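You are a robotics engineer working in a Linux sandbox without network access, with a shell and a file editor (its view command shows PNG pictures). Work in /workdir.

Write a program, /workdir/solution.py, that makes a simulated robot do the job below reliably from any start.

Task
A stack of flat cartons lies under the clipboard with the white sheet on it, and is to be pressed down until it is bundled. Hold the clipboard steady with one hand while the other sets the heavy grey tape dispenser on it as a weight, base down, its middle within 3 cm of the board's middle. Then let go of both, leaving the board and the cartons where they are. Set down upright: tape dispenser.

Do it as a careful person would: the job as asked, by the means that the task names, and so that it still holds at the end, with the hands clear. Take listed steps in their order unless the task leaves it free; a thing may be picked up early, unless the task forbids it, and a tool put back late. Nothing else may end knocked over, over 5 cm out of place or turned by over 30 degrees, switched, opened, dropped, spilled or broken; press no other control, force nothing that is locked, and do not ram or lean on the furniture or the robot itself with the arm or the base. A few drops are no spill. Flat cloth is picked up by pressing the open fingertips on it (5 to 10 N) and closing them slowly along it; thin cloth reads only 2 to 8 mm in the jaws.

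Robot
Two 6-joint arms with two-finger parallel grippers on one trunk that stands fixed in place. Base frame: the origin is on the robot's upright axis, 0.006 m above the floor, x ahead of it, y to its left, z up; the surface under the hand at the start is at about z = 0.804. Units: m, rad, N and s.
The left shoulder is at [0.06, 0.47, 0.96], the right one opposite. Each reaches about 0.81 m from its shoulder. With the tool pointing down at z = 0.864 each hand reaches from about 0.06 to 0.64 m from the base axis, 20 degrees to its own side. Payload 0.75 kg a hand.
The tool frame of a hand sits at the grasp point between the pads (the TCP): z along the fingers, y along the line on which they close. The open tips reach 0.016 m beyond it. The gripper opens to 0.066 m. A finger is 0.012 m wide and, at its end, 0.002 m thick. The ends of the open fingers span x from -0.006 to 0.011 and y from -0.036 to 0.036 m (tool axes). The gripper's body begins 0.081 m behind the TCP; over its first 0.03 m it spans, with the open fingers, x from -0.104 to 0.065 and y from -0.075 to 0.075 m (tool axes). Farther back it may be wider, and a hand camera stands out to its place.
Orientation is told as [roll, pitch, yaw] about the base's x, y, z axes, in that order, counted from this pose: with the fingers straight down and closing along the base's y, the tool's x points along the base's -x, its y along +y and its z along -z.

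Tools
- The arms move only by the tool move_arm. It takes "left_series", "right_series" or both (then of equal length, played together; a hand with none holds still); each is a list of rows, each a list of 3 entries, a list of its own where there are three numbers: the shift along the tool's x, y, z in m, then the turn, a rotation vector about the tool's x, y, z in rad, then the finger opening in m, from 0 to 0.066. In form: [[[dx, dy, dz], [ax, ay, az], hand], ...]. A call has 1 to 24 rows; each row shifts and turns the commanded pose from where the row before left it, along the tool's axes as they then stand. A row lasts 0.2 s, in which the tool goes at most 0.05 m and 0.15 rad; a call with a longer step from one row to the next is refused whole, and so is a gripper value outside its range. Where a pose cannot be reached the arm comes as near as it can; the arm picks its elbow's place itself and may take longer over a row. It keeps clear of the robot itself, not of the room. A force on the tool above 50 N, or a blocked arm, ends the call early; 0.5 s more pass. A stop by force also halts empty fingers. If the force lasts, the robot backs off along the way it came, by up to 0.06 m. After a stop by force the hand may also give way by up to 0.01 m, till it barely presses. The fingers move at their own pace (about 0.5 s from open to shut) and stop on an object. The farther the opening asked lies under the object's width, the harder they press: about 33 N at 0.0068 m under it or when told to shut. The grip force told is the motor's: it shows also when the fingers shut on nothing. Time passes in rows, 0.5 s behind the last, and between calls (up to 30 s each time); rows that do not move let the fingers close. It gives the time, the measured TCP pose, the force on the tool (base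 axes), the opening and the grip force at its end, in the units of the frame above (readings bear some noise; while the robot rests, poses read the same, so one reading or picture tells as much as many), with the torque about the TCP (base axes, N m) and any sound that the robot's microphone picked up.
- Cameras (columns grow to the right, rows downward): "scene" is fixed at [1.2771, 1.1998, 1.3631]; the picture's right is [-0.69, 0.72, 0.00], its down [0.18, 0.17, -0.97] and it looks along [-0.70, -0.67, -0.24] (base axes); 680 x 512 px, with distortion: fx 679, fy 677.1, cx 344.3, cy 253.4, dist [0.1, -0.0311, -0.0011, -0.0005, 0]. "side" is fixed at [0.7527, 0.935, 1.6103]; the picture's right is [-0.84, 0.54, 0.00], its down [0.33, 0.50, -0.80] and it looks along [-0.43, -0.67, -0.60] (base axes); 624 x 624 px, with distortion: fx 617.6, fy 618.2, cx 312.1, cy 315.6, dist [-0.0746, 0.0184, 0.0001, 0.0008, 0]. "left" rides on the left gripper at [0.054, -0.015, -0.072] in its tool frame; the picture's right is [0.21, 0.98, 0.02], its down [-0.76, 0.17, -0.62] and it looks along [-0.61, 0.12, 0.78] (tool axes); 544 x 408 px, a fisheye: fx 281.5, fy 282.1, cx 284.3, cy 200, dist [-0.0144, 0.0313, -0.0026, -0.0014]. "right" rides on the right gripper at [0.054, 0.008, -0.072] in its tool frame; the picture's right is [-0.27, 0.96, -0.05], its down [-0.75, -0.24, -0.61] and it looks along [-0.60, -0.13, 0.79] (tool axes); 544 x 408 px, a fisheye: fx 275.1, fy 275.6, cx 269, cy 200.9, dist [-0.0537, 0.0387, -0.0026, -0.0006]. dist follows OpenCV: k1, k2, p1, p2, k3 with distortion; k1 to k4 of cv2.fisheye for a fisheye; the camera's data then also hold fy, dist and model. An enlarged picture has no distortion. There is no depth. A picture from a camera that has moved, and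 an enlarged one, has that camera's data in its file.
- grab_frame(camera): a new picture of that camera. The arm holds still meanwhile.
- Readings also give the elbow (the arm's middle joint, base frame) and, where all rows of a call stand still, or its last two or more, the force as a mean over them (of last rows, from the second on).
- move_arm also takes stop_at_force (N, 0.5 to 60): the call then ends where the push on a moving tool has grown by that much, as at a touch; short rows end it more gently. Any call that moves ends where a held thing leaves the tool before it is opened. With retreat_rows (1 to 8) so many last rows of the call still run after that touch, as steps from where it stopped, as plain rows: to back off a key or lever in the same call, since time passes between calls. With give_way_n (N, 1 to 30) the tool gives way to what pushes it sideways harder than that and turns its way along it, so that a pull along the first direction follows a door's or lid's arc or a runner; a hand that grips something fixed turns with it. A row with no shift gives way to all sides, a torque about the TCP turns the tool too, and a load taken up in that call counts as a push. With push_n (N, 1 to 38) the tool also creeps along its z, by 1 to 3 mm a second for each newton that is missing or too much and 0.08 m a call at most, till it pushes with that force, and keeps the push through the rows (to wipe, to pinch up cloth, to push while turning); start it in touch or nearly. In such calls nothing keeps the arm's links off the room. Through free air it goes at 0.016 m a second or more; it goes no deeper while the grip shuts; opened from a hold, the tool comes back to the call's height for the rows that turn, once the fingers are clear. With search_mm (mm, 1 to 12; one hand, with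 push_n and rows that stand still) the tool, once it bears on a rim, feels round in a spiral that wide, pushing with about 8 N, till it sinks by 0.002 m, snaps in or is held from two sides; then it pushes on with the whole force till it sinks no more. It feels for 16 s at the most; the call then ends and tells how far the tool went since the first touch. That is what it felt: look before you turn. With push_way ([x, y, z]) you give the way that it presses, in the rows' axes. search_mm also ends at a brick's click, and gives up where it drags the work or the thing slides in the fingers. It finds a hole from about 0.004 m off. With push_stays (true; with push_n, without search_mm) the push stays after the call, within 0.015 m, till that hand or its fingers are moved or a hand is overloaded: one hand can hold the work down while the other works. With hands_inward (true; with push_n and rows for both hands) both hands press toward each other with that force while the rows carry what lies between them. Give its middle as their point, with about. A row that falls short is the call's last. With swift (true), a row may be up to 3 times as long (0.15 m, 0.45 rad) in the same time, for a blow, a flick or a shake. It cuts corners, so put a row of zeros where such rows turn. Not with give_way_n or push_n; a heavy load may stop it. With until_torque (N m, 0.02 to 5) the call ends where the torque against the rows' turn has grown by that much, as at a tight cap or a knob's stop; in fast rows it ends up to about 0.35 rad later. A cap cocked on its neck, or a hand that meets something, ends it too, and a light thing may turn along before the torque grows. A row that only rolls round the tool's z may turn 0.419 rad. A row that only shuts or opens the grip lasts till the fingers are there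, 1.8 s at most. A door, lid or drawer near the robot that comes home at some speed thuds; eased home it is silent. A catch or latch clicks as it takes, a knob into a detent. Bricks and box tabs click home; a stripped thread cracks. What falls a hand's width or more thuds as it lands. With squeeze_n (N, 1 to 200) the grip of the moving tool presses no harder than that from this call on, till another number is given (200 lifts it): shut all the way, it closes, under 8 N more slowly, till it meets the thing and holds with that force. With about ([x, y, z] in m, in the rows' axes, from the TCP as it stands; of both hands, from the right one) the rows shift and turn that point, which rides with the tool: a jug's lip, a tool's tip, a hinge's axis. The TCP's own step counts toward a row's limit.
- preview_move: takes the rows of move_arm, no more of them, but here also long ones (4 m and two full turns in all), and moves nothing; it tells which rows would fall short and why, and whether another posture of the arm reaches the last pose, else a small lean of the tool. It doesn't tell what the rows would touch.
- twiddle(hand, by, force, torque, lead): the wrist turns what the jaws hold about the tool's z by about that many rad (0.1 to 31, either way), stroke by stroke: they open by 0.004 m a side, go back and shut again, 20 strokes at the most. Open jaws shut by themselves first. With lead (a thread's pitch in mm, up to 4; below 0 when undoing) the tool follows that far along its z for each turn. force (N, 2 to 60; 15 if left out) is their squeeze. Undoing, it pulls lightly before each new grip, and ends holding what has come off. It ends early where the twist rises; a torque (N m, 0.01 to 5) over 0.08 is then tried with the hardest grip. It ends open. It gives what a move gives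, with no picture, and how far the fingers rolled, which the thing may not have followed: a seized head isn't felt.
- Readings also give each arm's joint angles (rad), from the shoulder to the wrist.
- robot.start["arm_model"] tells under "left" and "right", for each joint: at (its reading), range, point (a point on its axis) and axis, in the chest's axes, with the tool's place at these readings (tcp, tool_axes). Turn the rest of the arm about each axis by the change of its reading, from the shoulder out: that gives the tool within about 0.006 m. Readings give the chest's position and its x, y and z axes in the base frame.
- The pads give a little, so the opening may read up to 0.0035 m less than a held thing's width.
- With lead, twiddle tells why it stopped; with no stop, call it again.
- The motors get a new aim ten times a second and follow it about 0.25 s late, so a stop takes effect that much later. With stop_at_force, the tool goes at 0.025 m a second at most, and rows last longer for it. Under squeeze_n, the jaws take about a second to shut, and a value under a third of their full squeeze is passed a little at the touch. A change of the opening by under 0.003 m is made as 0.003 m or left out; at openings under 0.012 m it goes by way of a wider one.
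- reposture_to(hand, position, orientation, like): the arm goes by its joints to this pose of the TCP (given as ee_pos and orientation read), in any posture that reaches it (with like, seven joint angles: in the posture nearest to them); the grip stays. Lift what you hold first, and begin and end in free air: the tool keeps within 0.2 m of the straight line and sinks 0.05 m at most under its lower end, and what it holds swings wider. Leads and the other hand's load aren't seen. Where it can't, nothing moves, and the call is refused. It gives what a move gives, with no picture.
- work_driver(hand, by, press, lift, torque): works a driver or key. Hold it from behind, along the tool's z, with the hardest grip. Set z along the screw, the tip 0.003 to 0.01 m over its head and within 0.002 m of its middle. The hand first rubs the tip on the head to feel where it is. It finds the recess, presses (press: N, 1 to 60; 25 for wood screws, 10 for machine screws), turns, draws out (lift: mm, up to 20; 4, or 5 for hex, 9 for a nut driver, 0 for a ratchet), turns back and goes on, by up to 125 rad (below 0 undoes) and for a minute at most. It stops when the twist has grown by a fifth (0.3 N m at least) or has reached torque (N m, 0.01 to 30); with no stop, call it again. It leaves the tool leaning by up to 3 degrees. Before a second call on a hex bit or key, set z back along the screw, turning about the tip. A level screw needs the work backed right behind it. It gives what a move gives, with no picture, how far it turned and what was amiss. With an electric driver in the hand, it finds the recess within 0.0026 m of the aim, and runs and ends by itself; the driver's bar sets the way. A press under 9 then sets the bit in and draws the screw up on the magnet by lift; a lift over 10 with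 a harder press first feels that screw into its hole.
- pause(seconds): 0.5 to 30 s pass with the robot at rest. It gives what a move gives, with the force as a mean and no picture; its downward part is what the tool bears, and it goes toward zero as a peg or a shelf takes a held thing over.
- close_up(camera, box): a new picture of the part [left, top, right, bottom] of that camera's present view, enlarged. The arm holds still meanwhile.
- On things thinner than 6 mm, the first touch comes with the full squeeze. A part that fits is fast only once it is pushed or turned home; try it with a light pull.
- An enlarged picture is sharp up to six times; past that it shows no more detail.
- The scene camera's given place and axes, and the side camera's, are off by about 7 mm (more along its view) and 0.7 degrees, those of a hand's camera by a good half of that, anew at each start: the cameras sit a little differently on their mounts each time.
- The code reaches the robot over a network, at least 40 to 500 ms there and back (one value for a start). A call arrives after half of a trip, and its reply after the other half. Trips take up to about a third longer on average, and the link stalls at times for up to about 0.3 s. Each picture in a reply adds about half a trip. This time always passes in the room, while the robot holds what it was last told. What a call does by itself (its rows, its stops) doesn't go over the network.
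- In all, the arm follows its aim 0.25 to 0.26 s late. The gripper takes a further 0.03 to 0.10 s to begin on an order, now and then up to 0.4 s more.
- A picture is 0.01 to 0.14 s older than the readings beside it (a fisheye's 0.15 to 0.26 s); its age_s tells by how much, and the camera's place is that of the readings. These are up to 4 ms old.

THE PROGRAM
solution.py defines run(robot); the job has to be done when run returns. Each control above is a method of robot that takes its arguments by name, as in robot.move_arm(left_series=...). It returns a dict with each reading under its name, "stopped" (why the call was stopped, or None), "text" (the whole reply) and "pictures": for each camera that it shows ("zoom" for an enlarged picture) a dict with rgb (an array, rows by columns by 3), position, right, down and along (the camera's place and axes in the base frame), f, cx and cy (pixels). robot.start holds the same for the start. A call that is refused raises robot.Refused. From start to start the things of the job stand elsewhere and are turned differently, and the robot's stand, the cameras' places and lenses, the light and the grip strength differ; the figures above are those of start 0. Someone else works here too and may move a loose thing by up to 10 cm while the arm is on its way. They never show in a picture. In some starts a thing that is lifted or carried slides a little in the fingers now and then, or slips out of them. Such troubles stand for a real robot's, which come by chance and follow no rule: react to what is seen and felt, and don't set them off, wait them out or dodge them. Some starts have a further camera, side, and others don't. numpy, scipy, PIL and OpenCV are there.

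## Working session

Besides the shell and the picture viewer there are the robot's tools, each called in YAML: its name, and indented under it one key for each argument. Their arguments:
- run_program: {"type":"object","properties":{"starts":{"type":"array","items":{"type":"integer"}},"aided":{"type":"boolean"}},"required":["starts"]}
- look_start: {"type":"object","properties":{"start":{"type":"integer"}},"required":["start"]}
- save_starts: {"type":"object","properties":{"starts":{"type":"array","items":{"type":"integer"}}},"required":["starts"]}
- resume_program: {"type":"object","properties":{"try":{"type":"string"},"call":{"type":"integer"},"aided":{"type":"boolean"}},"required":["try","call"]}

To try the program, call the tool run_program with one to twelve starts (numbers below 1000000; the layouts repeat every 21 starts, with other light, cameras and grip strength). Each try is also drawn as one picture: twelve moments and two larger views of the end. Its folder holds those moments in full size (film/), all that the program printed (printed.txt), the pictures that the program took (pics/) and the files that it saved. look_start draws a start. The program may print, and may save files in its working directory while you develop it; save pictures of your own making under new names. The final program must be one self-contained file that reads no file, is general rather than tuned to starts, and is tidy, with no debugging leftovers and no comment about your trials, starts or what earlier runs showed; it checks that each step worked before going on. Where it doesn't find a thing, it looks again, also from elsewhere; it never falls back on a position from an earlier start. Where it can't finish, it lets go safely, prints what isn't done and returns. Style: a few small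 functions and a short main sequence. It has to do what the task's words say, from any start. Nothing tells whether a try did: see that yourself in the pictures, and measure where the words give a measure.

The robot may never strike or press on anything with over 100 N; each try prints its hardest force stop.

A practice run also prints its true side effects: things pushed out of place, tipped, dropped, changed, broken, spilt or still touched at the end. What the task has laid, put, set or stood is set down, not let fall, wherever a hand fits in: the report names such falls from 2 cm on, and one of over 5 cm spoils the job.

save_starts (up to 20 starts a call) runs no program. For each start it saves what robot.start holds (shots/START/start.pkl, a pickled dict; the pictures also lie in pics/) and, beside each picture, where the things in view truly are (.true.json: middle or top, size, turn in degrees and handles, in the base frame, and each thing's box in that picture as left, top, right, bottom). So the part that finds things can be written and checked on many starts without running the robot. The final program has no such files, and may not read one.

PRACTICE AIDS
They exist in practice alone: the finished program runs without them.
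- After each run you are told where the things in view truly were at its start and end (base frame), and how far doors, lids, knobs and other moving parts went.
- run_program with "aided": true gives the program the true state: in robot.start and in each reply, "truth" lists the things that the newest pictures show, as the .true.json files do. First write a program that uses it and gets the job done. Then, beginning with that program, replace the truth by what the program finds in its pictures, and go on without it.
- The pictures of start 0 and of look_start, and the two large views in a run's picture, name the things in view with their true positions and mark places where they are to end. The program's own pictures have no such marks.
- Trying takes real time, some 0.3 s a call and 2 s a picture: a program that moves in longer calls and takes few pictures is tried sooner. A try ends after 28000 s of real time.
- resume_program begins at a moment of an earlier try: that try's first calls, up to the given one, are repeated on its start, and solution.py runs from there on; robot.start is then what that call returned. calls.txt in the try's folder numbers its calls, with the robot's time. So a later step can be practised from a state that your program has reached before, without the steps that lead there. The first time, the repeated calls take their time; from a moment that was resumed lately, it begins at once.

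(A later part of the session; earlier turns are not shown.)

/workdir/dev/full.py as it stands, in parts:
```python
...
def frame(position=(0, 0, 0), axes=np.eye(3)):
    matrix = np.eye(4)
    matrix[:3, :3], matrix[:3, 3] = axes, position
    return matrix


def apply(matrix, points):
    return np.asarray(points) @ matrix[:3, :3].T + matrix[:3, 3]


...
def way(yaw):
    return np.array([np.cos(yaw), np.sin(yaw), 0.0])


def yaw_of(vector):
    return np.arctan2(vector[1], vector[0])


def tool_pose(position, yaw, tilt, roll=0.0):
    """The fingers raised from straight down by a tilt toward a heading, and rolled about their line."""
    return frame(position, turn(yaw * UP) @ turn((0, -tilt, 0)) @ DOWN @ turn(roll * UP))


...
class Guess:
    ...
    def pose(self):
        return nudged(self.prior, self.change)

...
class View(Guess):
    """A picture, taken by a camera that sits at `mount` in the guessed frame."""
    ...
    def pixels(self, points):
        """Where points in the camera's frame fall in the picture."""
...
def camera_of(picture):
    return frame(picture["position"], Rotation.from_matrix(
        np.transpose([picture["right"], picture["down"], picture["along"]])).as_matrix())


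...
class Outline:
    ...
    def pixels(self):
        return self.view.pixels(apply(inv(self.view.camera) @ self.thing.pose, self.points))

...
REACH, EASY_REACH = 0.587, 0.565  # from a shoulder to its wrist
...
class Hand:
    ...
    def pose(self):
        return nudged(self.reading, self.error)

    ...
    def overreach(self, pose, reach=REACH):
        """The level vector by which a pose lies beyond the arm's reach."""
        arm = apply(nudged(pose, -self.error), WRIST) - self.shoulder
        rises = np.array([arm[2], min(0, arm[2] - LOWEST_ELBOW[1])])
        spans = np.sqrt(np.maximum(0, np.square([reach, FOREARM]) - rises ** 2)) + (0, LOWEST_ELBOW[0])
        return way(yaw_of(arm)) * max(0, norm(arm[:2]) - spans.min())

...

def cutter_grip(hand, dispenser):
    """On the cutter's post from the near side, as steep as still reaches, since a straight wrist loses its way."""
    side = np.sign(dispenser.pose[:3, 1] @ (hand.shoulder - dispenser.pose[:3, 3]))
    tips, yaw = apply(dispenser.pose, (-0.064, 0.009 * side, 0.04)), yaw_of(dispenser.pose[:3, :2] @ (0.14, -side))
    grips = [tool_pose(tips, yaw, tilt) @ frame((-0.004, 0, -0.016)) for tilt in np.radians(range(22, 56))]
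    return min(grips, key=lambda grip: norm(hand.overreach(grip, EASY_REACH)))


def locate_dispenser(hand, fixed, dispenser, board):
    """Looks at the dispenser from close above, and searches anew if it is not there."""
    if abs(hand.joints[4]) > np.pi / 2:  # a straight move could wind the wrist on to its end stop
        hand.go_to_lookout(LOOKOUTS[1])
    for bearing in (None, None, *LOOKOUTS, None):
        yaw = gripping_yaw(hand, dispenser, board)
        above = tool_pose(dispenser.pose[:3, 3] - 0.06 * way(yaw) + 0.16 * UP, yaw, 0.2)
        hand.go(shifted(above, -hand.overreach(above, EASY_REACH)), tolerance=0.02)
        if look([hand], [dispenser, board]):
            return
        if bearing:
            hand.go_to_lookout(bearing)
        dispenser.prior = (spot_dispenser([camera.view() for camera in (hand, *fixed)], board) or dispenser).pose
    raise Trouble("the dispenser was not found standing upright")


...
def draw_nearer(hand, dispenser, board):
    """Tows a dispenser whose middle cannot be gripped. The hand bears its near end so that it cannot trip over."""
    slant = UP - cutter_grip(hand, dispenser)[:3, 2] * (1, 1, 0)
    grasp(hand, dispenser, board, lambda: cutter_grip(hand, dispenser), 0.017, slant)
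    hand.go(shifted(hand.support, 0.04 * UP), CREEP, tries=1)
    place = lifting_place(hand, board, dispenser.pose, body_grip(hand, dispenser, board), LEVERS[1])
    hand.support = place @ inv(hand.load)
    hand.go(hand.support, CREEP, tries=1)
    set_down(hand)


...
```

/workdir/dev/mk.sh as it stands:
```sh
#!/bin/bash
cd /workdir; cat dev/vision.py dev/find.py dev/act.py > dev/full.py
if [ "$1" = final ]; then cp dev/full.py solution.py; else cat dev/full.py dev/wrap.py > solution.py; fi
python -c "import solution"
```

View /workdir/runs/028_start58/film.png

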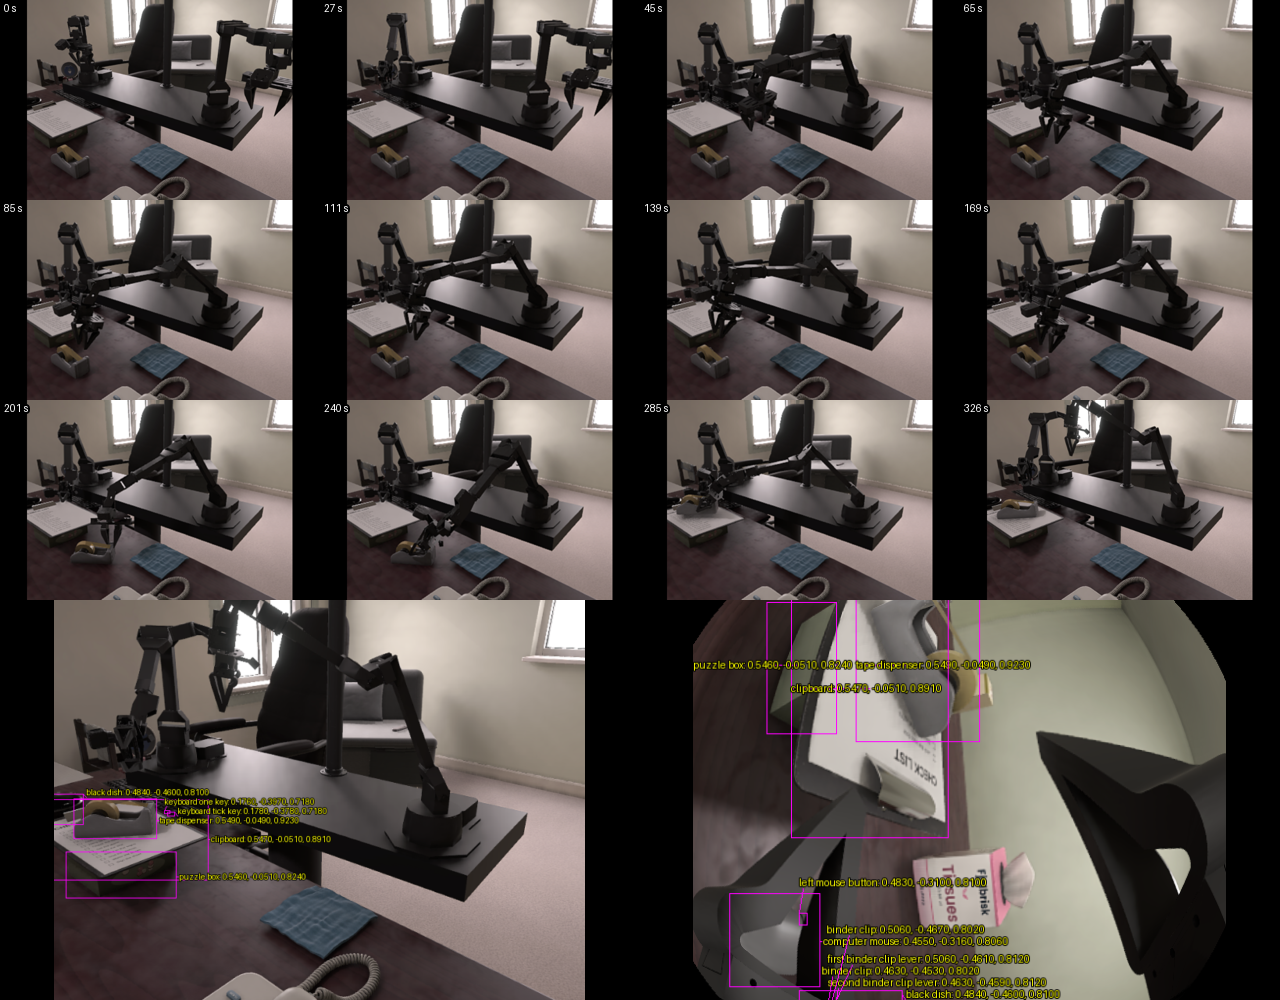

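```bash
cd /workdir && dev/mk.sh && echo ok
```

```text
ok
```

run_program:
  starts: [58,61]
  aided: true

```text
start 58: the program ran to its end; ended at 272 s after 108 calls; force stops 0; side effects: none; picture: runs/029_start58/film.png
truly, at the start (base frame, m): tape dispenser middle [0.662, 0.179, 0.825], turned -91.0 degrees; clipboard middle [0.546, -0.051, 0.891], turned 175.0 degrees; computer mouse middle [0.455, -0.316, 0.806], turned -111.0 degrees; puzzle box middle [0.546, -0.051, 0.824], turned 175.0 degrees; left mouse button middle [0.483, -0.31, 0.81], slid to -0.0 (shut 0.0, open 0.001); mouse wheel middle [0.481, -0.326, 0.811], turned to 0.0 degrees (shut 0.0, open 360.0); right mouse button middle [0.473, -0.338, 0.81], slid to -0.0 (shut 0.0, open 0.001); coiled handset cord middle [0.556, 0.55, 0.802]; blue screen cloth middle [0.435, 0.415, 0.791], its own corners [[0.524, 0.491, 0.792], [0.364, 0.503, 0.791], [0.351, 0.344, 0.791], [0.509, 0.332, 0.791]], 100% lying open; keyboard esc key middle [0.204, -0.381, 0.72], slid to -0.0 (shut 0.0, open 0.004); black dish middle [0.484, -0.46, 0.81], turned 175.0 degrees; keyboard tick key middle [0.178, -0.378, 0.718], slid to -0.0 (shut 0.0, open 0.004)
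truly, at the end (base frame, m): tape dispenser middle [0.548, -0.048, 0.923], turned -45.0 degrees; clipboard middle [0.546, -0.05, 0.891], turned 176.0 degrees; computer mouse middle [0.455, -0.316, 0.806], turned -111.0 degrees; left mouse button middle [0.483, -0.31, 0.81], slid to -0.0 (shut 0.0, open 0.001); mouse wheel middle [0.481, -0.326, 0.811], turned to 0.0 degrees (shut 0.0, open 360.0); right mouse button middle [0.473, -0.338, 0.81], slid to -0.0 (shut 0.0, open 0.001); puzzle box middle [0.546, -0.051, 0.824], turned 175.0 degrees; second binder clip lever middle [0.463, -0.459, 0.812], turned to -0.0 degrees (shut 0.0, open 38.0); binder clip middle [0.463, -0.453, 0.802], turned 1.0 degrees; black dish middle [0.484, -0.46, 0.81], turned 175.0 degrees; first binder clip lever middle [0.506, -0.461, 0.812], turned to -0.0 degrees (shut 0.0, open 38.0); binder clip middle [0.506, -0.467, 0.802], turned -177.0 degrees; keyboard esc key middle [0.204, -0.381, 0.72], slid to -0.0 (shut 0.0, open 0.004); keyboard tick key middle [0.178, -0.378, 0.718], slid to -0.0 (shut 0.0, open 0.004); keyboard f one key middle [0.199, -0.42, 0.72], slid to -0.0 (shut 0.0, open 0.004); keyboard one key middle [0.176, -0.397, 0.718], slid to -0.0 (shut 0.0, open 0.004)
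truly, parts that move: left mouse button slides from 0 (shut) to 1 (open) mm: -0 at the start, -0 to -0 on the way, -0 at the end; mouse wheel turns from 0 (shut) to 360 (open) degrees: 0 at the start, 0 to 0 on the way, 0 at the end; right mouse button slides from 0 (shut) to 1 (open) mm: -0 at the start, -0 to -0 on the way, -0 at the end; keyboard esc key slides from 0 (shut) to 4 (open) mm: -0 at the start, -0 to -0 on the way, -0 at the end; keyboard tick key slides from 0 (shut) to 4 (open) mm: -0 at the start, -0 to -0 on the way, -0 at the end; keyboard f one key slides from 0 (shut) to 4 (open) mm: -0 at the start, -0 to -0 on the way, -0 at the end; keyboard one key slides from 0 (shut) to 4 (open) mm: -0 at the start, -0 to -0 on the way, -0 at the end; second binder clip lever turns from 0 (shut) to 38 (open) degrees: -0 at the start, -0 to -0 on the way, -0 at the end
Starting over: the fingers did not get round the dispenser
Done: the dispenser stands 2 mm from the board's middle.

start 61: the program ran to its end; ended at 443 s after 181 calls; force stops 0; side effects: none; picture: runs/029_start61/film.png
truly, at the start (base frame, m): tape dispenser middle [0.596, 0.143, 0.754], turned -107.0 degrees; clipboard middle [0.522, -0.073, 0.814], turned 177.0 degrees; stereo power button middle [0.54, 0.865, 0.805], slid to -0.0 (shut 0.0, open 0.002); stereo source button middle [0.571, 0.863, 0.805], slid to -0.0 (shut 0.0, open 0.002); stereo tuning knob middle [0.559, 0.918, 0.815], turned to 0.0 degrees (shut 0.0, open 270.0); puzzle box middle [0.522, -0.073, 0.753], turned 177.0 degrees; coiled handset cord middle [0.516, 0.476, 0.733]; stereo disc lid middle [0.667, 0.869, 0.806], turned to -0.0 degrees (shut 0.0, open 100.0); music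 disc middle [0.667, 0.877, 0.796], turned -153.0 degrees; computer mouse middle [0.525, -0.327, 0.737], turned -121.0 degrees; stereo middle [0.669, 0.884, 0.871], turned -3.0 degrees; left mouse button middle [0.551, -0.326, 0.74], slid to -0.0 (shut 0.0, open 0.001); mouse wheel middle [0.546, -0.34, 0.741], turned to 0.0 degrees (shut 0.0, open 360.0); right mouse button middle [0.537, -0.35, 0.74], slid to -0.0 (shut 0.0, open 0.001); blue screen cloth middle [0.409, 0.35, 0.723], its own corners [[0.488, 0.421, 0.723], [0.342, 0.428, 0.722], [0.334, 0.283, 0.722], [0.479, 0.276, 0.722]], 100% lying open
truly, at the end (base frame, m): tape dispenser middle [0.526, -0.072, 0.843], turned -52.0 degrees; clipboard middle [0.523, -0.073, 0.814], turned 176.0 degrees; computer mouse middle [0.525, -0.327, 0.737], turned -121.0 degrees; right mouse button middle [0.537, -0.35, 0.74], slid to -0.0 (shut 0.0, open 0.001); left mouse button middle [0.551, -0.326, 0.74], slid to -0.0 (shut 0.0, open 0.001); mouse wheel middle [0.546, -0.34, 0.741], turned to 0.0 degrees (shut 0.0, open 360.0); puzzle box middle [0.522, -0.072, 0.753], turned 177.0 degrees; second binder clip lever middle [0.457, -0.446, 0.742], turned to -0.0 degrees (shut 0.0, open 38.0); binder clip middle [0.456, -0.441, 0.732], turned 3.0 degrees; black dish middle [0.476, -0.447, 0.74], turned 177.0 degrees; first binder clip lever middle [0.495, -0.447, 0.742], turned to -0.0 degrees (shut 0.0, open 38.0); binder clip middle [0.496, -0.453, 0.732], turned -175.0 degrees; red jar lid middle [0.652, -0.363, 0.813], turned 79.0 degrees; white jar middle [0.652, -0.363, 0.77], turned 79.0 degrees; keyboard esc key middle [0.218, -0.382, 0.658], slid to -0.0 (shut 0.0, open 0.003); keyboard tick key middle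 [0.195, -0.379, 0.656], slid to -0.0 (shut 0.0, open 0.003)
truly, parts that move: stereo power button slides from 0 (shut) to 2 (open) mm: -0 at the start, -0 to -0 on the way, -0 at the end; stereo source button slides from 0 (shut) to 2 (open) mm: -0 at the start, -0 to -0 on the way, -0 at the end; stereo tuning knob turns from 0 (shut) to 270 (open) degrees: 0 at the start, 0 to 0 on the way, 0 at the end; stereo disc lid turns from 0 (shut) to 100 (open) degrees: -0 at the start, -0 to -0 on the way, -0 at the end; left mouse button slides from 0 (shut) to 1 (open) mm: -0 at the start, -0 to -0 on the way, -0 at the end; mouse wheel turns from 0 (shut) to 360 (open) degrees: 0 at the start, 0 to 0 on the way, 0 at the end; right mouse button slides from 0 (shut) to 1 (open) mm: -0 at the start, -0 to -0 on the way, -0 at the end; second binder clip lever turns from 0 (shut) to 38 (open) degrees: -0 at the start, -0 to -0 on the way, -0 at the end
Starting over: the fingers did not get round the dispenser
Starting over: the fingers did not get round the dispenser
Starting over: the fingers did not get round the dispenser
Starting over: the fingers did not get round the dispenser
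Done: the dispenser stands 5 mm from the board's middle.
```

```bash
cd /workdir && for r in 029_start58 029_start61; do echo $r; grep -E 'draw_nearer/grasp|FIT.*locate' runs/$r/log.txt | sed 's/weigh_down\///;s/draw_nearer\/grasp/g/;s/ C\[.*//;s/locate_dispenser/loc/;s/ w 0.0[46][0-9]* 0\.[0-9]//' | awk '/FIT/{print substr($0,1,125);next}{print}' | cut -c1-170 | head -46; done
```

```text
029_start58
   FIT 17 loc [0.78 0.98] views [-2.2 17.1 10.4][-1.7 1.5 -3.4] things [654.9 194.5 797.5]y-92.0 t0.0 s1.044 [536.1 -35.5 897
20 63s l g by [53 -33 -33] at [617.5 266.7 929.9] miss[-0.4 -0.2 -0.8][0.8 2.2 -0.2] lag [-1 4 -5] F [-24 12 -3]   
   FIT 21 g [0.91] views [-0.3 0.1 -0.6][1.4 -0.5 -0.0] things [658.2 193.3 797.5]y-92.5 t0.0 s1.044 
22 67s l g by [16 -3 -29] at [631.9 262.5 901.0] miss[-1.0 -1.3 0.3][-0.1 0.3 -0.0] lag [-2 3 -5] F [-8 3 3]   
   FIT 23 g [0.92] views [0.0 -0.0 -0.1][0.5 -0.2 0.0] things [658.0 193.8 797.5]y-92.8 t0.0 s1.044 
24 70s l g by [3 2 -5] at [634.9 263.4 897.0] miss[0.0 -0.7 1.4][0.1 -0.2 -0.2] lag [-2 2 -3] F [-14 5 2]   
25 72s l g by [2 0 -6] at [636.6 264.0 888.6] miss[-0.1 0.2 -2.0][0.0 0.0 0.1] lag [-2 2 -5] F [-9 2 2]   
26 73s l g by [2 -1 -3] at [637.5 264.4 884.8] miss[-1.1 1.0 -0.8][-0.0 0.2 0.1] lag [-3 3 -6] F [-24 9 0]   
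27 74s l g by [3 -1 -5] at [641.1 263.2 879.4] miss[0.3 0.2 -0.2][-0.1 -0.1 0.1] lag [-2 3 -6] F [-24 10 0]   
28 76s l g by [4 -1 -12] at [645.0 261.5 868.2] miss[-0.2 -0.8 0.6][-0.1 0.1 -0.1] lag [-3 2 -6] F [-24 10 2]   
29 78s l g by [5 -0 -13] at [652.1 261.4 868.9] miss[2.5 -0.1 13.3][-0.2 -0.9 -0.2] lag [-0 2 8] F [-29 11 9]    T[665 179 827] y-91.0 t4
30 80s l g by [-2 0 -13] at [655.0 261.0 870.1] miss[5.4 -0.5 14.5][-0.5 -1.7 0.0] lag [5 2 22] F [-7 3 19]    T[667 179 829] y-91.0 t7
   FIT 36 loc [0.83 0.98] views [-0.5 0.4 2.5][-1.8 0.3 -0.1] things [655.8 194.8 797.5]y-92.2 t0.0 s1.044 [536.1 -35.5 897.8
39 112s l g by [52 -18 -46] at [618.9 269.4 940.5] miss[-0.2 2.1 9.8][1.6 0.8 -0.5] lag [-0 3 -5] F [-22 11 -4]   
   FIT 40 g [0.92] views [-0.2 0.1 -2.7][1.3 0.0 -0.0] things [657.5 193.6 797.5]y-92.6 t0.0 s1.044 
41 116s l g by [14 -5 -37] at [633.2 262.0 903.5] miss[0.8 -2.2 2.8][-0.3 -0.3 0.2] lag [0 1 -2] F [-4 0 3]   
   FIT 42 g [0.93] views [0.0 -0.1 0.5][0.5 -0.4 0.0] things [657.4 194.2 797.5]y-93.0 t0.0 s1.044 
43 119s l g by [1 3 -8] at [633.4 265.2 893.8] miss[-1.1 0.6 -1.8][0.5 0.5 0.2] lag [-1 2 -4] F [-15 6 1]   
44 120s l g by [3 -1 -3] at [634.7 264.8 888.7] miss[-1.7 0.5 -1.9][0.0 0.4 0.2] lag [-2 2 -6] F [-22 8 1]   
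45 122s l g by [3 -1 -3] at [639.2 264.0 886.6] miss[1.0 0.1 1.0][-0.1 -0.2 -0.3] lag [-1 2 -5] F [-15 6 2]   
46 123s l g by [1 -0 -7] at [641.0 263.5 879.0] miss[0.6 -0.0 -0.6][-0.1 -0.1 -0.1] lag [-1 2 -5] F [-25 11 -0]   
47 125s l g by [4 -1 -11] at [643.4 263.5 868.0] miss[-1.4 0.8 0.4][-0.0 0.3 -0.0] lag [-2 3 -5] F [-25 10 1]   
48 127s l g by [6 -2 -12] at [649.5 261.3 860.4] miss[0.2 -0.6 4.8][-0.1 -0.2 -0.2] lag [-2 2 -0] F [-28 12 5]    T[664 179 827] y-91.0 t2
49 128s l g/grip by [0 0 0] at [651.0 263.3 860.4]  lag [-0 4 -0] F [-16 6 7] w 0.0183 32.8    T[666 178 828] y-91.0 t5
   FIT 63 loc [0.90 1.00] views [-0.6 -1.7 1.7][-1.0 0.3 0.5] things [577.1 234.0 797.5]y-60.0 t0.0 s1.044 [536.1 -35.5 897.8
   FIT 100 loc [0.76 1.00] views [-2.8 2.9 -0.8][0.4 2.6 -1.1] things [537.8 -34.3 897.8]y-46.1 t0.0 s1.044 [536.1 -35.5 897.
029_start61
   FIT 16 loc [0.86 0.97] views [-3.3 -9.0 0.3][-1.4 -1.6 4.8] things [595.7 135.9 717.7]y-106.4 t0.0 s0.959 [523.4 -85.2 809
19 62s l g by [21 -4 -26] at [573.6 211.1 827.0] miss[-3.4 1.3 -20.4][0.0 0.5 -0.9] lag [-3 7 -25] F [22 -9 -5]   
20 63s l g by [3 -1 20] at [574.6 209.9 842.8] miss[-2.4 0.1 -4.6][0.1 0.5 0.3] lag [-5 7 -30] F [-2 1 -9]   
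   FIT 21 g [0.94] views [-0.1 -0.0 3.5][-1.2 -0.3 -0.1] things [597.3 136.0 717.7]y-106.0 t0.0 s0.959 
22 67s l g by [14 -5 -29] at [592.2 204.1 843.0] miss[3.7 -1.2 25.6][-0.7 -1.7 0.3] lag [-2 6 -4] F [-17 7 4]   
23 69s l g by [-4 1 -26] at [590.8 203.7 820.3] miss[2.3 -1.6 2.9][-0.5 -0.7 -0.2] lag [1 4 -1] F [-8 3 4]   
   FIT 24 g [0.89] views [0.0 0.0 -0.8][-0.2 -0.0 -0.0] things [597.2 135.5 717.7]y-106.0 t0.0 s0.959 
25 72s l g by [-1 0 -7] at [589.6 205.6 809.4] miss[-0.5 1.6 -3.0][0.3 0.0 0.2] lag [0 6 -4] F [-20 12 2]   
26 73s l g by [2 -2 -2] at [591.8 203.3 807.7] miss[0.0 0.1 0.3][-0.1 0.2 0.4] lag [0 6 -4] F [-21 10 2]   
27 75s l g by [2 -1 -5] at [591.5 203.4 801.7] miss[-2.0 0.9 -0.7][0.2 0.4 -0.2] lag [-2 7 -5] F [-19 8 4]   
28 76s l g by [4 -2 -5] at [595.7 201.0 796.4] miss[0.2 -0.5 -0.0][0.1 0.3 -0.2] lag [-2 6 -5] F [-19 10 5]   
29 78s l g by [4 -1 -12] at [599.2 198.9 784.3] miss[-0.4 -0.8 -0.1][-0.1 -0.4 -0.2] lag [-2 5 -5] F [-19 10 6]   
30 80s l g by [5 -1 -12] at [607.8 196.4 786.5] miss[4.1 -1.4 14.1][-0.5 -1.5 -0.1] lag [2 4 9] F [-24 12 15]    T[601 141 757] y-107.0 t7
   FIT 37 loc [0.87 0.97] views [-0.1 -0.9 -3.2][1.5 0.3 0.0] things [595.6 135.3 717.7]y-106.5 t0.0 s0.959 [523.4 -85.2 809.
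40 114s l g by [28 -9 -31] at [572.3 212.8 821.1] miss[-4.8 3.6 -26.3][-0.4 0.7 0.1] lag [-2 6 -26] F [17 -8 -6]   
41 116s l g by [5 -4 26] at [575.1 209.4 842.7] miss[-2.0 0.2 -4.7][0.1 0.6 -0.4] lag [-4 6 -31] F [-2 2 -9]   
   FIT 42 g [0.93] views [-0.1 0.0 3.4][-1.5 -0.1 -0.1] things [596.8 134.9 717.7]y-105.9 t0.0 s0.959 
43 119s l g by [13 -5 -29] at [590.9 202.7 842.6] miss[3.0 -1.5 25.2][-1.0 -1.8 -0.0] lag [-1 5 -6] F [-18 10 3]   
44 121s l g by [-3 1 -25] at [588.6 204.2 818.5] miss[0.7 0.0 1.1][-0.0 -0.2 0.0] lag [-0 5 -4] F [-16 8 3]   
   FIT 45 g [0.87] views [-0.0 0.0 -0.6][-0.0 -0.1 -0.0] things [597.0 134.6 717.7]y-105.9 t0.0 s0.959 
46 124s l g by [1 -1 -5] at [588.9 203.9 811.8] miss[-0.9 0.8 -0.6][0.1 0.1 -0.0] lag [-1 6 -5] F [-18 9 4]   
47 126s l g by [3 -2 -4] at [591.9 202.4 807.8] miss[0.4 0.1 0.4][0.1 -0.0 -0.1] lag [-1 6 -5] F [-19 10 4]   
48 127s l g by [1 -1 -5] at [592.4 202.0 801.8] miss[-0.8 0.5 -0.6][0.1 0.1 -0.0] lag [-2 6 -5] F [-18 10 5]   
49 128s l g by [3 -1 -5] at [595.6 200.6 797.1] miss[0.3 -0.0 0.7][-0.0 -0.0 0.1] lag [-2 6 -5] F [-18 8 4]   
50 130s l g by [4 -2 -13] at [599.1 198.6 783.9] miss[-0.3 -0.2 -0.5][-0.0 -0.0 0.1] lag [-2 6 -5] F [-19 9 5]   
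51 132s l g by [4 -2 -11] at [608.6 195.1 786.6] miss[5.1 -1.8 14.2][-0.5 -1.2 -0.1] lag [3 4 9] F [-23 10 15]    T[601 141 758] y-107.0 t9
   FIT 58 loc [0.88 0.97] views [0.2 -0.0 -2.7][1.6 0.2 0.1] things [595.6 135.3 717.7]y-106.5 t0.0 s0.959 [523.4 -85.2 809.8
61 166s l g by [29 -11 -32] at [572.6 211.4 822.3] miss[-4.5 2.2 -25.1][-0.3 0.9 -0.2] lag [-3 5 -25] F [10 -4 -8]   
62 168s l g by [5 -2 25] at [575.1 209.7 842.1] miss[-2.0 0.5 -5.3][0.1 0.5 -0.3] lag [-5 6 -31] F [-1 1 -10]   
   FIT 63 g [0.94] views [-0.1 0.0 3.7][-1.3 -0.2 -0.1] things [597.1 135.2 717.7]y-106.1 t0.0 s0.959 
64 171s l g by [13 -5 -28] at [591.3 203.4 842.5] miss[2.9 -1.0 25.1][-0.7 -1.6 0.3] lag [-2 5 -5] F [-18 10 2]   
65 173s l g by [-3 1 -25] at [589.6 204.5 818.4] miss[1.2 0.1 1.0][-0.1 -0.5 0.3] lag [-0 5 -4] F [-16 8 5]   
   FIT 66 g [0.89] views [-0.0 0.0 -0.6][-0.1 -0.0 -0.0] things [597.1 135.1 717.7]y-106.0 t0.0 s0.959 
67 176s l g by [1 -1 -5] at [590.6 203.4 812.7] miss[0.5 -0.2 0.3][-0.1 -0.3 0.1] lag [-0 5 -4] F [-22 10 2]   
68 178s l g by [1 -1 -5] at [591.7 201.9 807.6] miss[-0.1 -0.9 0.2][0.1 0.2 -0.3] lag [-0 4 -4] F [-20 10 2]   
69 179s l g by [2 0 -5] at [591.6 202.0 801.4] miss[-1.9 -0.0 -1.0][0.1 0.5 -0.4] lag [-2 4 -5] F [-19 9 4]   
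70 181s l g by [4 -1 -5] at [595.6 201.2 796.5] miss[0.0 0.1 0.1][0.3 0.1 0.1] lag [-2 4 -5] F [-18 9 5]   
71 182s l g by [4 -2 -12] at [599.4 199.2 784.1] miss[-0.3 -0.0 -0.3][-0.3 -0.3 -0.0] lag [-2 4 -5] F [-20 8 5]   
72 184s l g by [4 -2 -12] at [610.0 195.8 786.9] miss[6.2 -1.5 14.5][-0.7 -1.6 -0.0] lag [4 2 9] F [-25 12 14]    T[602 141 758] y-107.0 t9
   FIT 79 loc [0.88 0.97] views [-0.1 0.1 -2.8][1.5 0.2 0.1] things [595.4 135.4 717.7]y-106.5 t0.0 s0.959 [523.4 -85.2 809.8
82 217s l g by [28 -11 -32] at [571.8 211.0 821.5] miss[-5.0 1.7 -25.9][-0.4 0.8 -0.7] lag [-2 4 -25] F [8 -3 -8]   
83 219s l g by [5 -2 26] at [574.9 210.5 841.6] miss[-1.9 1.2 -5.8][0.2 0.5 -0.1] lag [-4 6 -31] F [0 2 -10]   
   FIT 84 g [0.93] views [-0.2 0.0 3.1][-1.5 -0.3 -0.1] things [597.2 134.9 717.7]y-106.0 t0.0 s0.959 
85 223s l g by [14 -6 -27] at [591.1 203.1 842.8] miss[2.6 -1.1 25.4][-0.8 -1.9 0.0] lag [-2 5 -6] F [-18 10 3]   
86 225s l g by [-3 1 -25] at [589.4 203.5 818.2] miss[0.9 -0.7 0.8][-0.1 -0.0 0.2] lag [-1 4 -5] F [-19 10 3]   
   FIT 87 g [0.89] views [0.0 0.0 -0.3][-0.0 0.0 0.0] things [596.8 134.9 717.7]y-106.0 t0.0 s0.959 
```

```bash
cd /workdir && cat dev/full.py > solution.py && cat >> solution.py <<'E'

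def run(robot):
    from PIL import Image
    for c in ('scene','side'):
        p = robot.grab_frame(camera=c)['pictures'][c]
        v = View(p, camera_of(p), (0,0))
        px = v.pixels(apply(inv(v.camera), [(0.61,0.2,0.77)]))[0]
        z = robot.close_up(camera=c, box=[int(px[0]-45),int(px[1]-45),int(px[0]+45),int(px[1]+45)])['pictures']['zoom']
        Image.fromarray(z['rgb']).save(f'x_{c}.png')
    Image.fromarray(robot.grab_frame(camera='left')['pictures']['left']['rgb']).save('x_left.png')
E
```

```text
(no output)
```

resume_program:
  try: "029_start61"
  call: 30
  aided: true

```text
start 61: the program ran to its end; ended at 83 s after 5 calls; force stops 0; side effects: tape dispenser is still touched; clipboard is still touched; picture: runs/030_start61/film.png
truly, at the start (base frame, m): tape dispenser middle [0.596, 0.143, 0.754], turned -107.0 degrees; clipboard middle [0.522, -0.073, 0.814], turned 177.0 degrees; stereo power button middle [0.54, 0.865, 0.805], slid to -0.0 (shut 0.0, open 0.002); stereo source button middle [0.571, 0.863, 0.805], slid to -0.0 (shut 0.0, open 0.002); stereo tuning knob middle [0.559, 0.918, 0.815], turned to 0.0 degrees (shut 0.0, open 270.0); puzzle box middle [0.522, -0.073, 0.753], turned 177.0 degrees; coiled handset cord middle [0.516, 0.476, 0.733]; stereo disc lid middle [0.667, 0.869, 0.806], turned to -0.0 degrees (shut 0.0, open 100.0); music disc middle [0.667, 0.877, 0.796], turned -153.0 degrees; computer mouse middle [0.525, -0.327, 0.737], turned -121.0 degrees; stereo middle [0.669, 0.884, 0.871], turned -3.0 degrees; left mouse button middle [0.551, -0.326, 0.74], slid to -0.0 (shut 0.0, open 0.001); mouse wheel middle [0.546, -0.34, 0.741], turned to 0.0 degrees (shut 0.0, open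 360.0); right mouse button middle [0.537, -0.35, 0.74], slid to -0.0 (shut 0.0, open 0.001); blue screen cloth middle [0.409, 0.35, 0.723], its own corners [[0.488, 0.421, 0.723], [0.342, 0.428, 0.722], [0.334, 0.283, 0.722], [0.479, 0.276, 0.722]], 100% lying open
truly, at the end (base frame, m): tape dispenser middle [0.601, 0.141, 0.757], turned -107.0 degrees; clipboard middle [0.522, -0.073, 0.813], turned 177.0 degrees; puzzle box middle [0.522, -0.073, 0.753], turned 177.0 degrees; computer mouse middle [0.525, -0.327, 0.737], turned -121.0 degrees; left mouse button middle [0.551, -0.326, 0.74], slid to -0.0 (shut 0.0, open 0.001); telephone flash key middle [0.648, 0.395, 0.753], slid to -0.0 (shut 0.0, open 0.002); mouse wheel middle [0.546, -0.34, 0.741], turned to 0.0 degrees (shut 0.0, open 360.0); telephone hash key middle [0.674, 0.389, 0.753], slid to -0.0 (shut 0.0, open 0.002); right mouse button middle [0.537, -0.35, 0.74], slid to -0.0 (shut 0.0, open 0.001); telephone number nine key middle [0.693, 0.388, 0.753], slid to -0.0 (shut 0.0, open 0.002); telephone number six key middle [0.712, 0.387, 0.753], slid to -0.0 (shut 0.0, open 0.002); telephone number zero key middle [0.675, 0.409, 0.753], slid to -0.0 (shut 0.0, open 0.002); telephone number three key middle [0.731, 0.386, 0.753], slid to -0.0 (shut 0.0, open 0.002); telephone number eight key middle [0.694, 0.408, 0.753], slid to -0.0 (shut 0.0, open 0.002); telephone redial key middle [0.65, 0.425, 0.753], slid to -0.0 (shut 0.0, open 0.002); telephone number five key middle [0.713, 0.406, 0.753], slid to -0.0 (shut 0.0, open 0.002)
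truly, parts that move: stereo power button slides from 0 (shut) to 2 (open) mm: -0 at the start, -0 to -0 on the way, -0 at the end; stereo source button slides from 0 (shut) to 2 (open) mm: -0 at the start, -0 to -0 on the way, -0 at the end; stereo tuning knob turns from 0 (shut) to 270 (open) degrees: 0 at the start, 0 to 0 on the way, 0 at the end; stereo disc lid turns from 0 (shut) to 100 (open) degrees: -0 at the start, -0 to -0 on the way, -0 at the end; left mouse button slides from 0 (shut) to 1 (open) mm: -0 at the start, -0 to -0 on the way, -0 at the end; mouse wheel turns from 0 (shut) to 360 (open) degrees: 0 at the start, 0 to 0 on the way, 0 at the end; right mouse button slides from 0 (shut) to 1 (open) mm: -0 at the start, -0 to -0 on the way, -0 at the end; second binder clip lever turns from 0 (shut) to 38 (open) degrees: -0 at the start, -0 to -0 on the way, -0 at the end
```

```bash
cd /workdir && cp dev/final_v1.py solution.py && python - <<'E'
from PIL import Image
import glob
ims=[Image.open(glob.glob(f'runs/030_start61/**/x_{c}.png',recursive=True)[0]).convert('RGB') for c in ('scene','side','left')]
ims[2]=ims[2].crop((150,70,410,330))
import numpy as np
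W=Image.new('RGB',(1500,500))
for i,m in enumerate(ims):
    a=(np.asarray(m.resize((500,500),Image.LANCZOS))/255.)**0.6
    W.paste(Image.fromarray((a*255).astype('uint8')),(500*i,0))
W.save('dev/a.png')
E
```

```text
(no output)
```

View /workdir/dev/a.png

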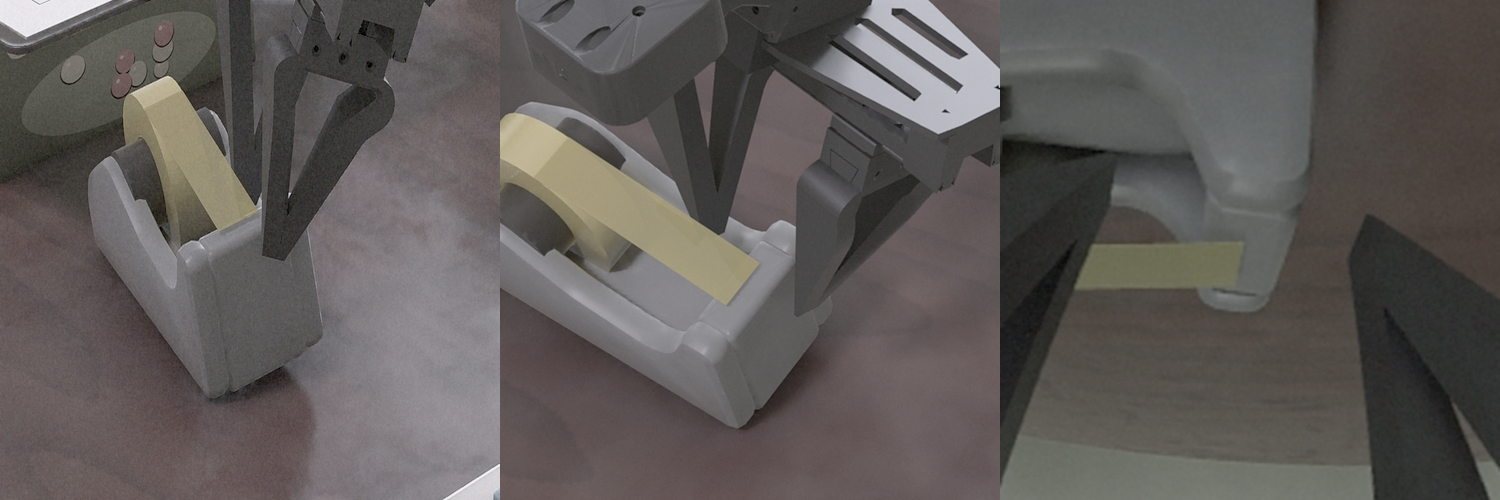

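```bash
cd /workdir && python - <<'E'
p='dev/act.py'; s=open(p).read()
old=s[s.index('def cutter_grip'):s.index('def locate_dispenser')]
new='''def cutter_grip(hand, dispenser):
    """On the cutter's post with the fingers' edge beside the tape, and steep, since a straight wrist loses its way."""
    side = np.sign(dispenser.pose[:3, 1] @ (hand.shoulder - dispenser.pose[:3, 3]))
    edge, yaw = apply(dispenser.pose, (-0.064, 0.011 * side, 0.059)), yaw_of(dispenser.pose[:3, :2] @ (0.14, -side))
    grips = [tool_pose(edge, yaw, tilt) @ frame((0.007, 0, 0)) for tilt in np.radians(range(22, 56))]
    return min(grips, key=lambda grip: norm(hand.overreach(grip, EASY_REACH)))


'''
s=s.replace(old,new).replace('cutter_grip(hand, dispenser), 0.017, slant','cutter_grip(hand, dispenser), 0.018, slant')
open(p,'w').write(s)
E
dev/mk.sh && awk 'length>120{print FILENAME": "FNR": "length}' dev/full.py; echo ok
```

```text
ok
```

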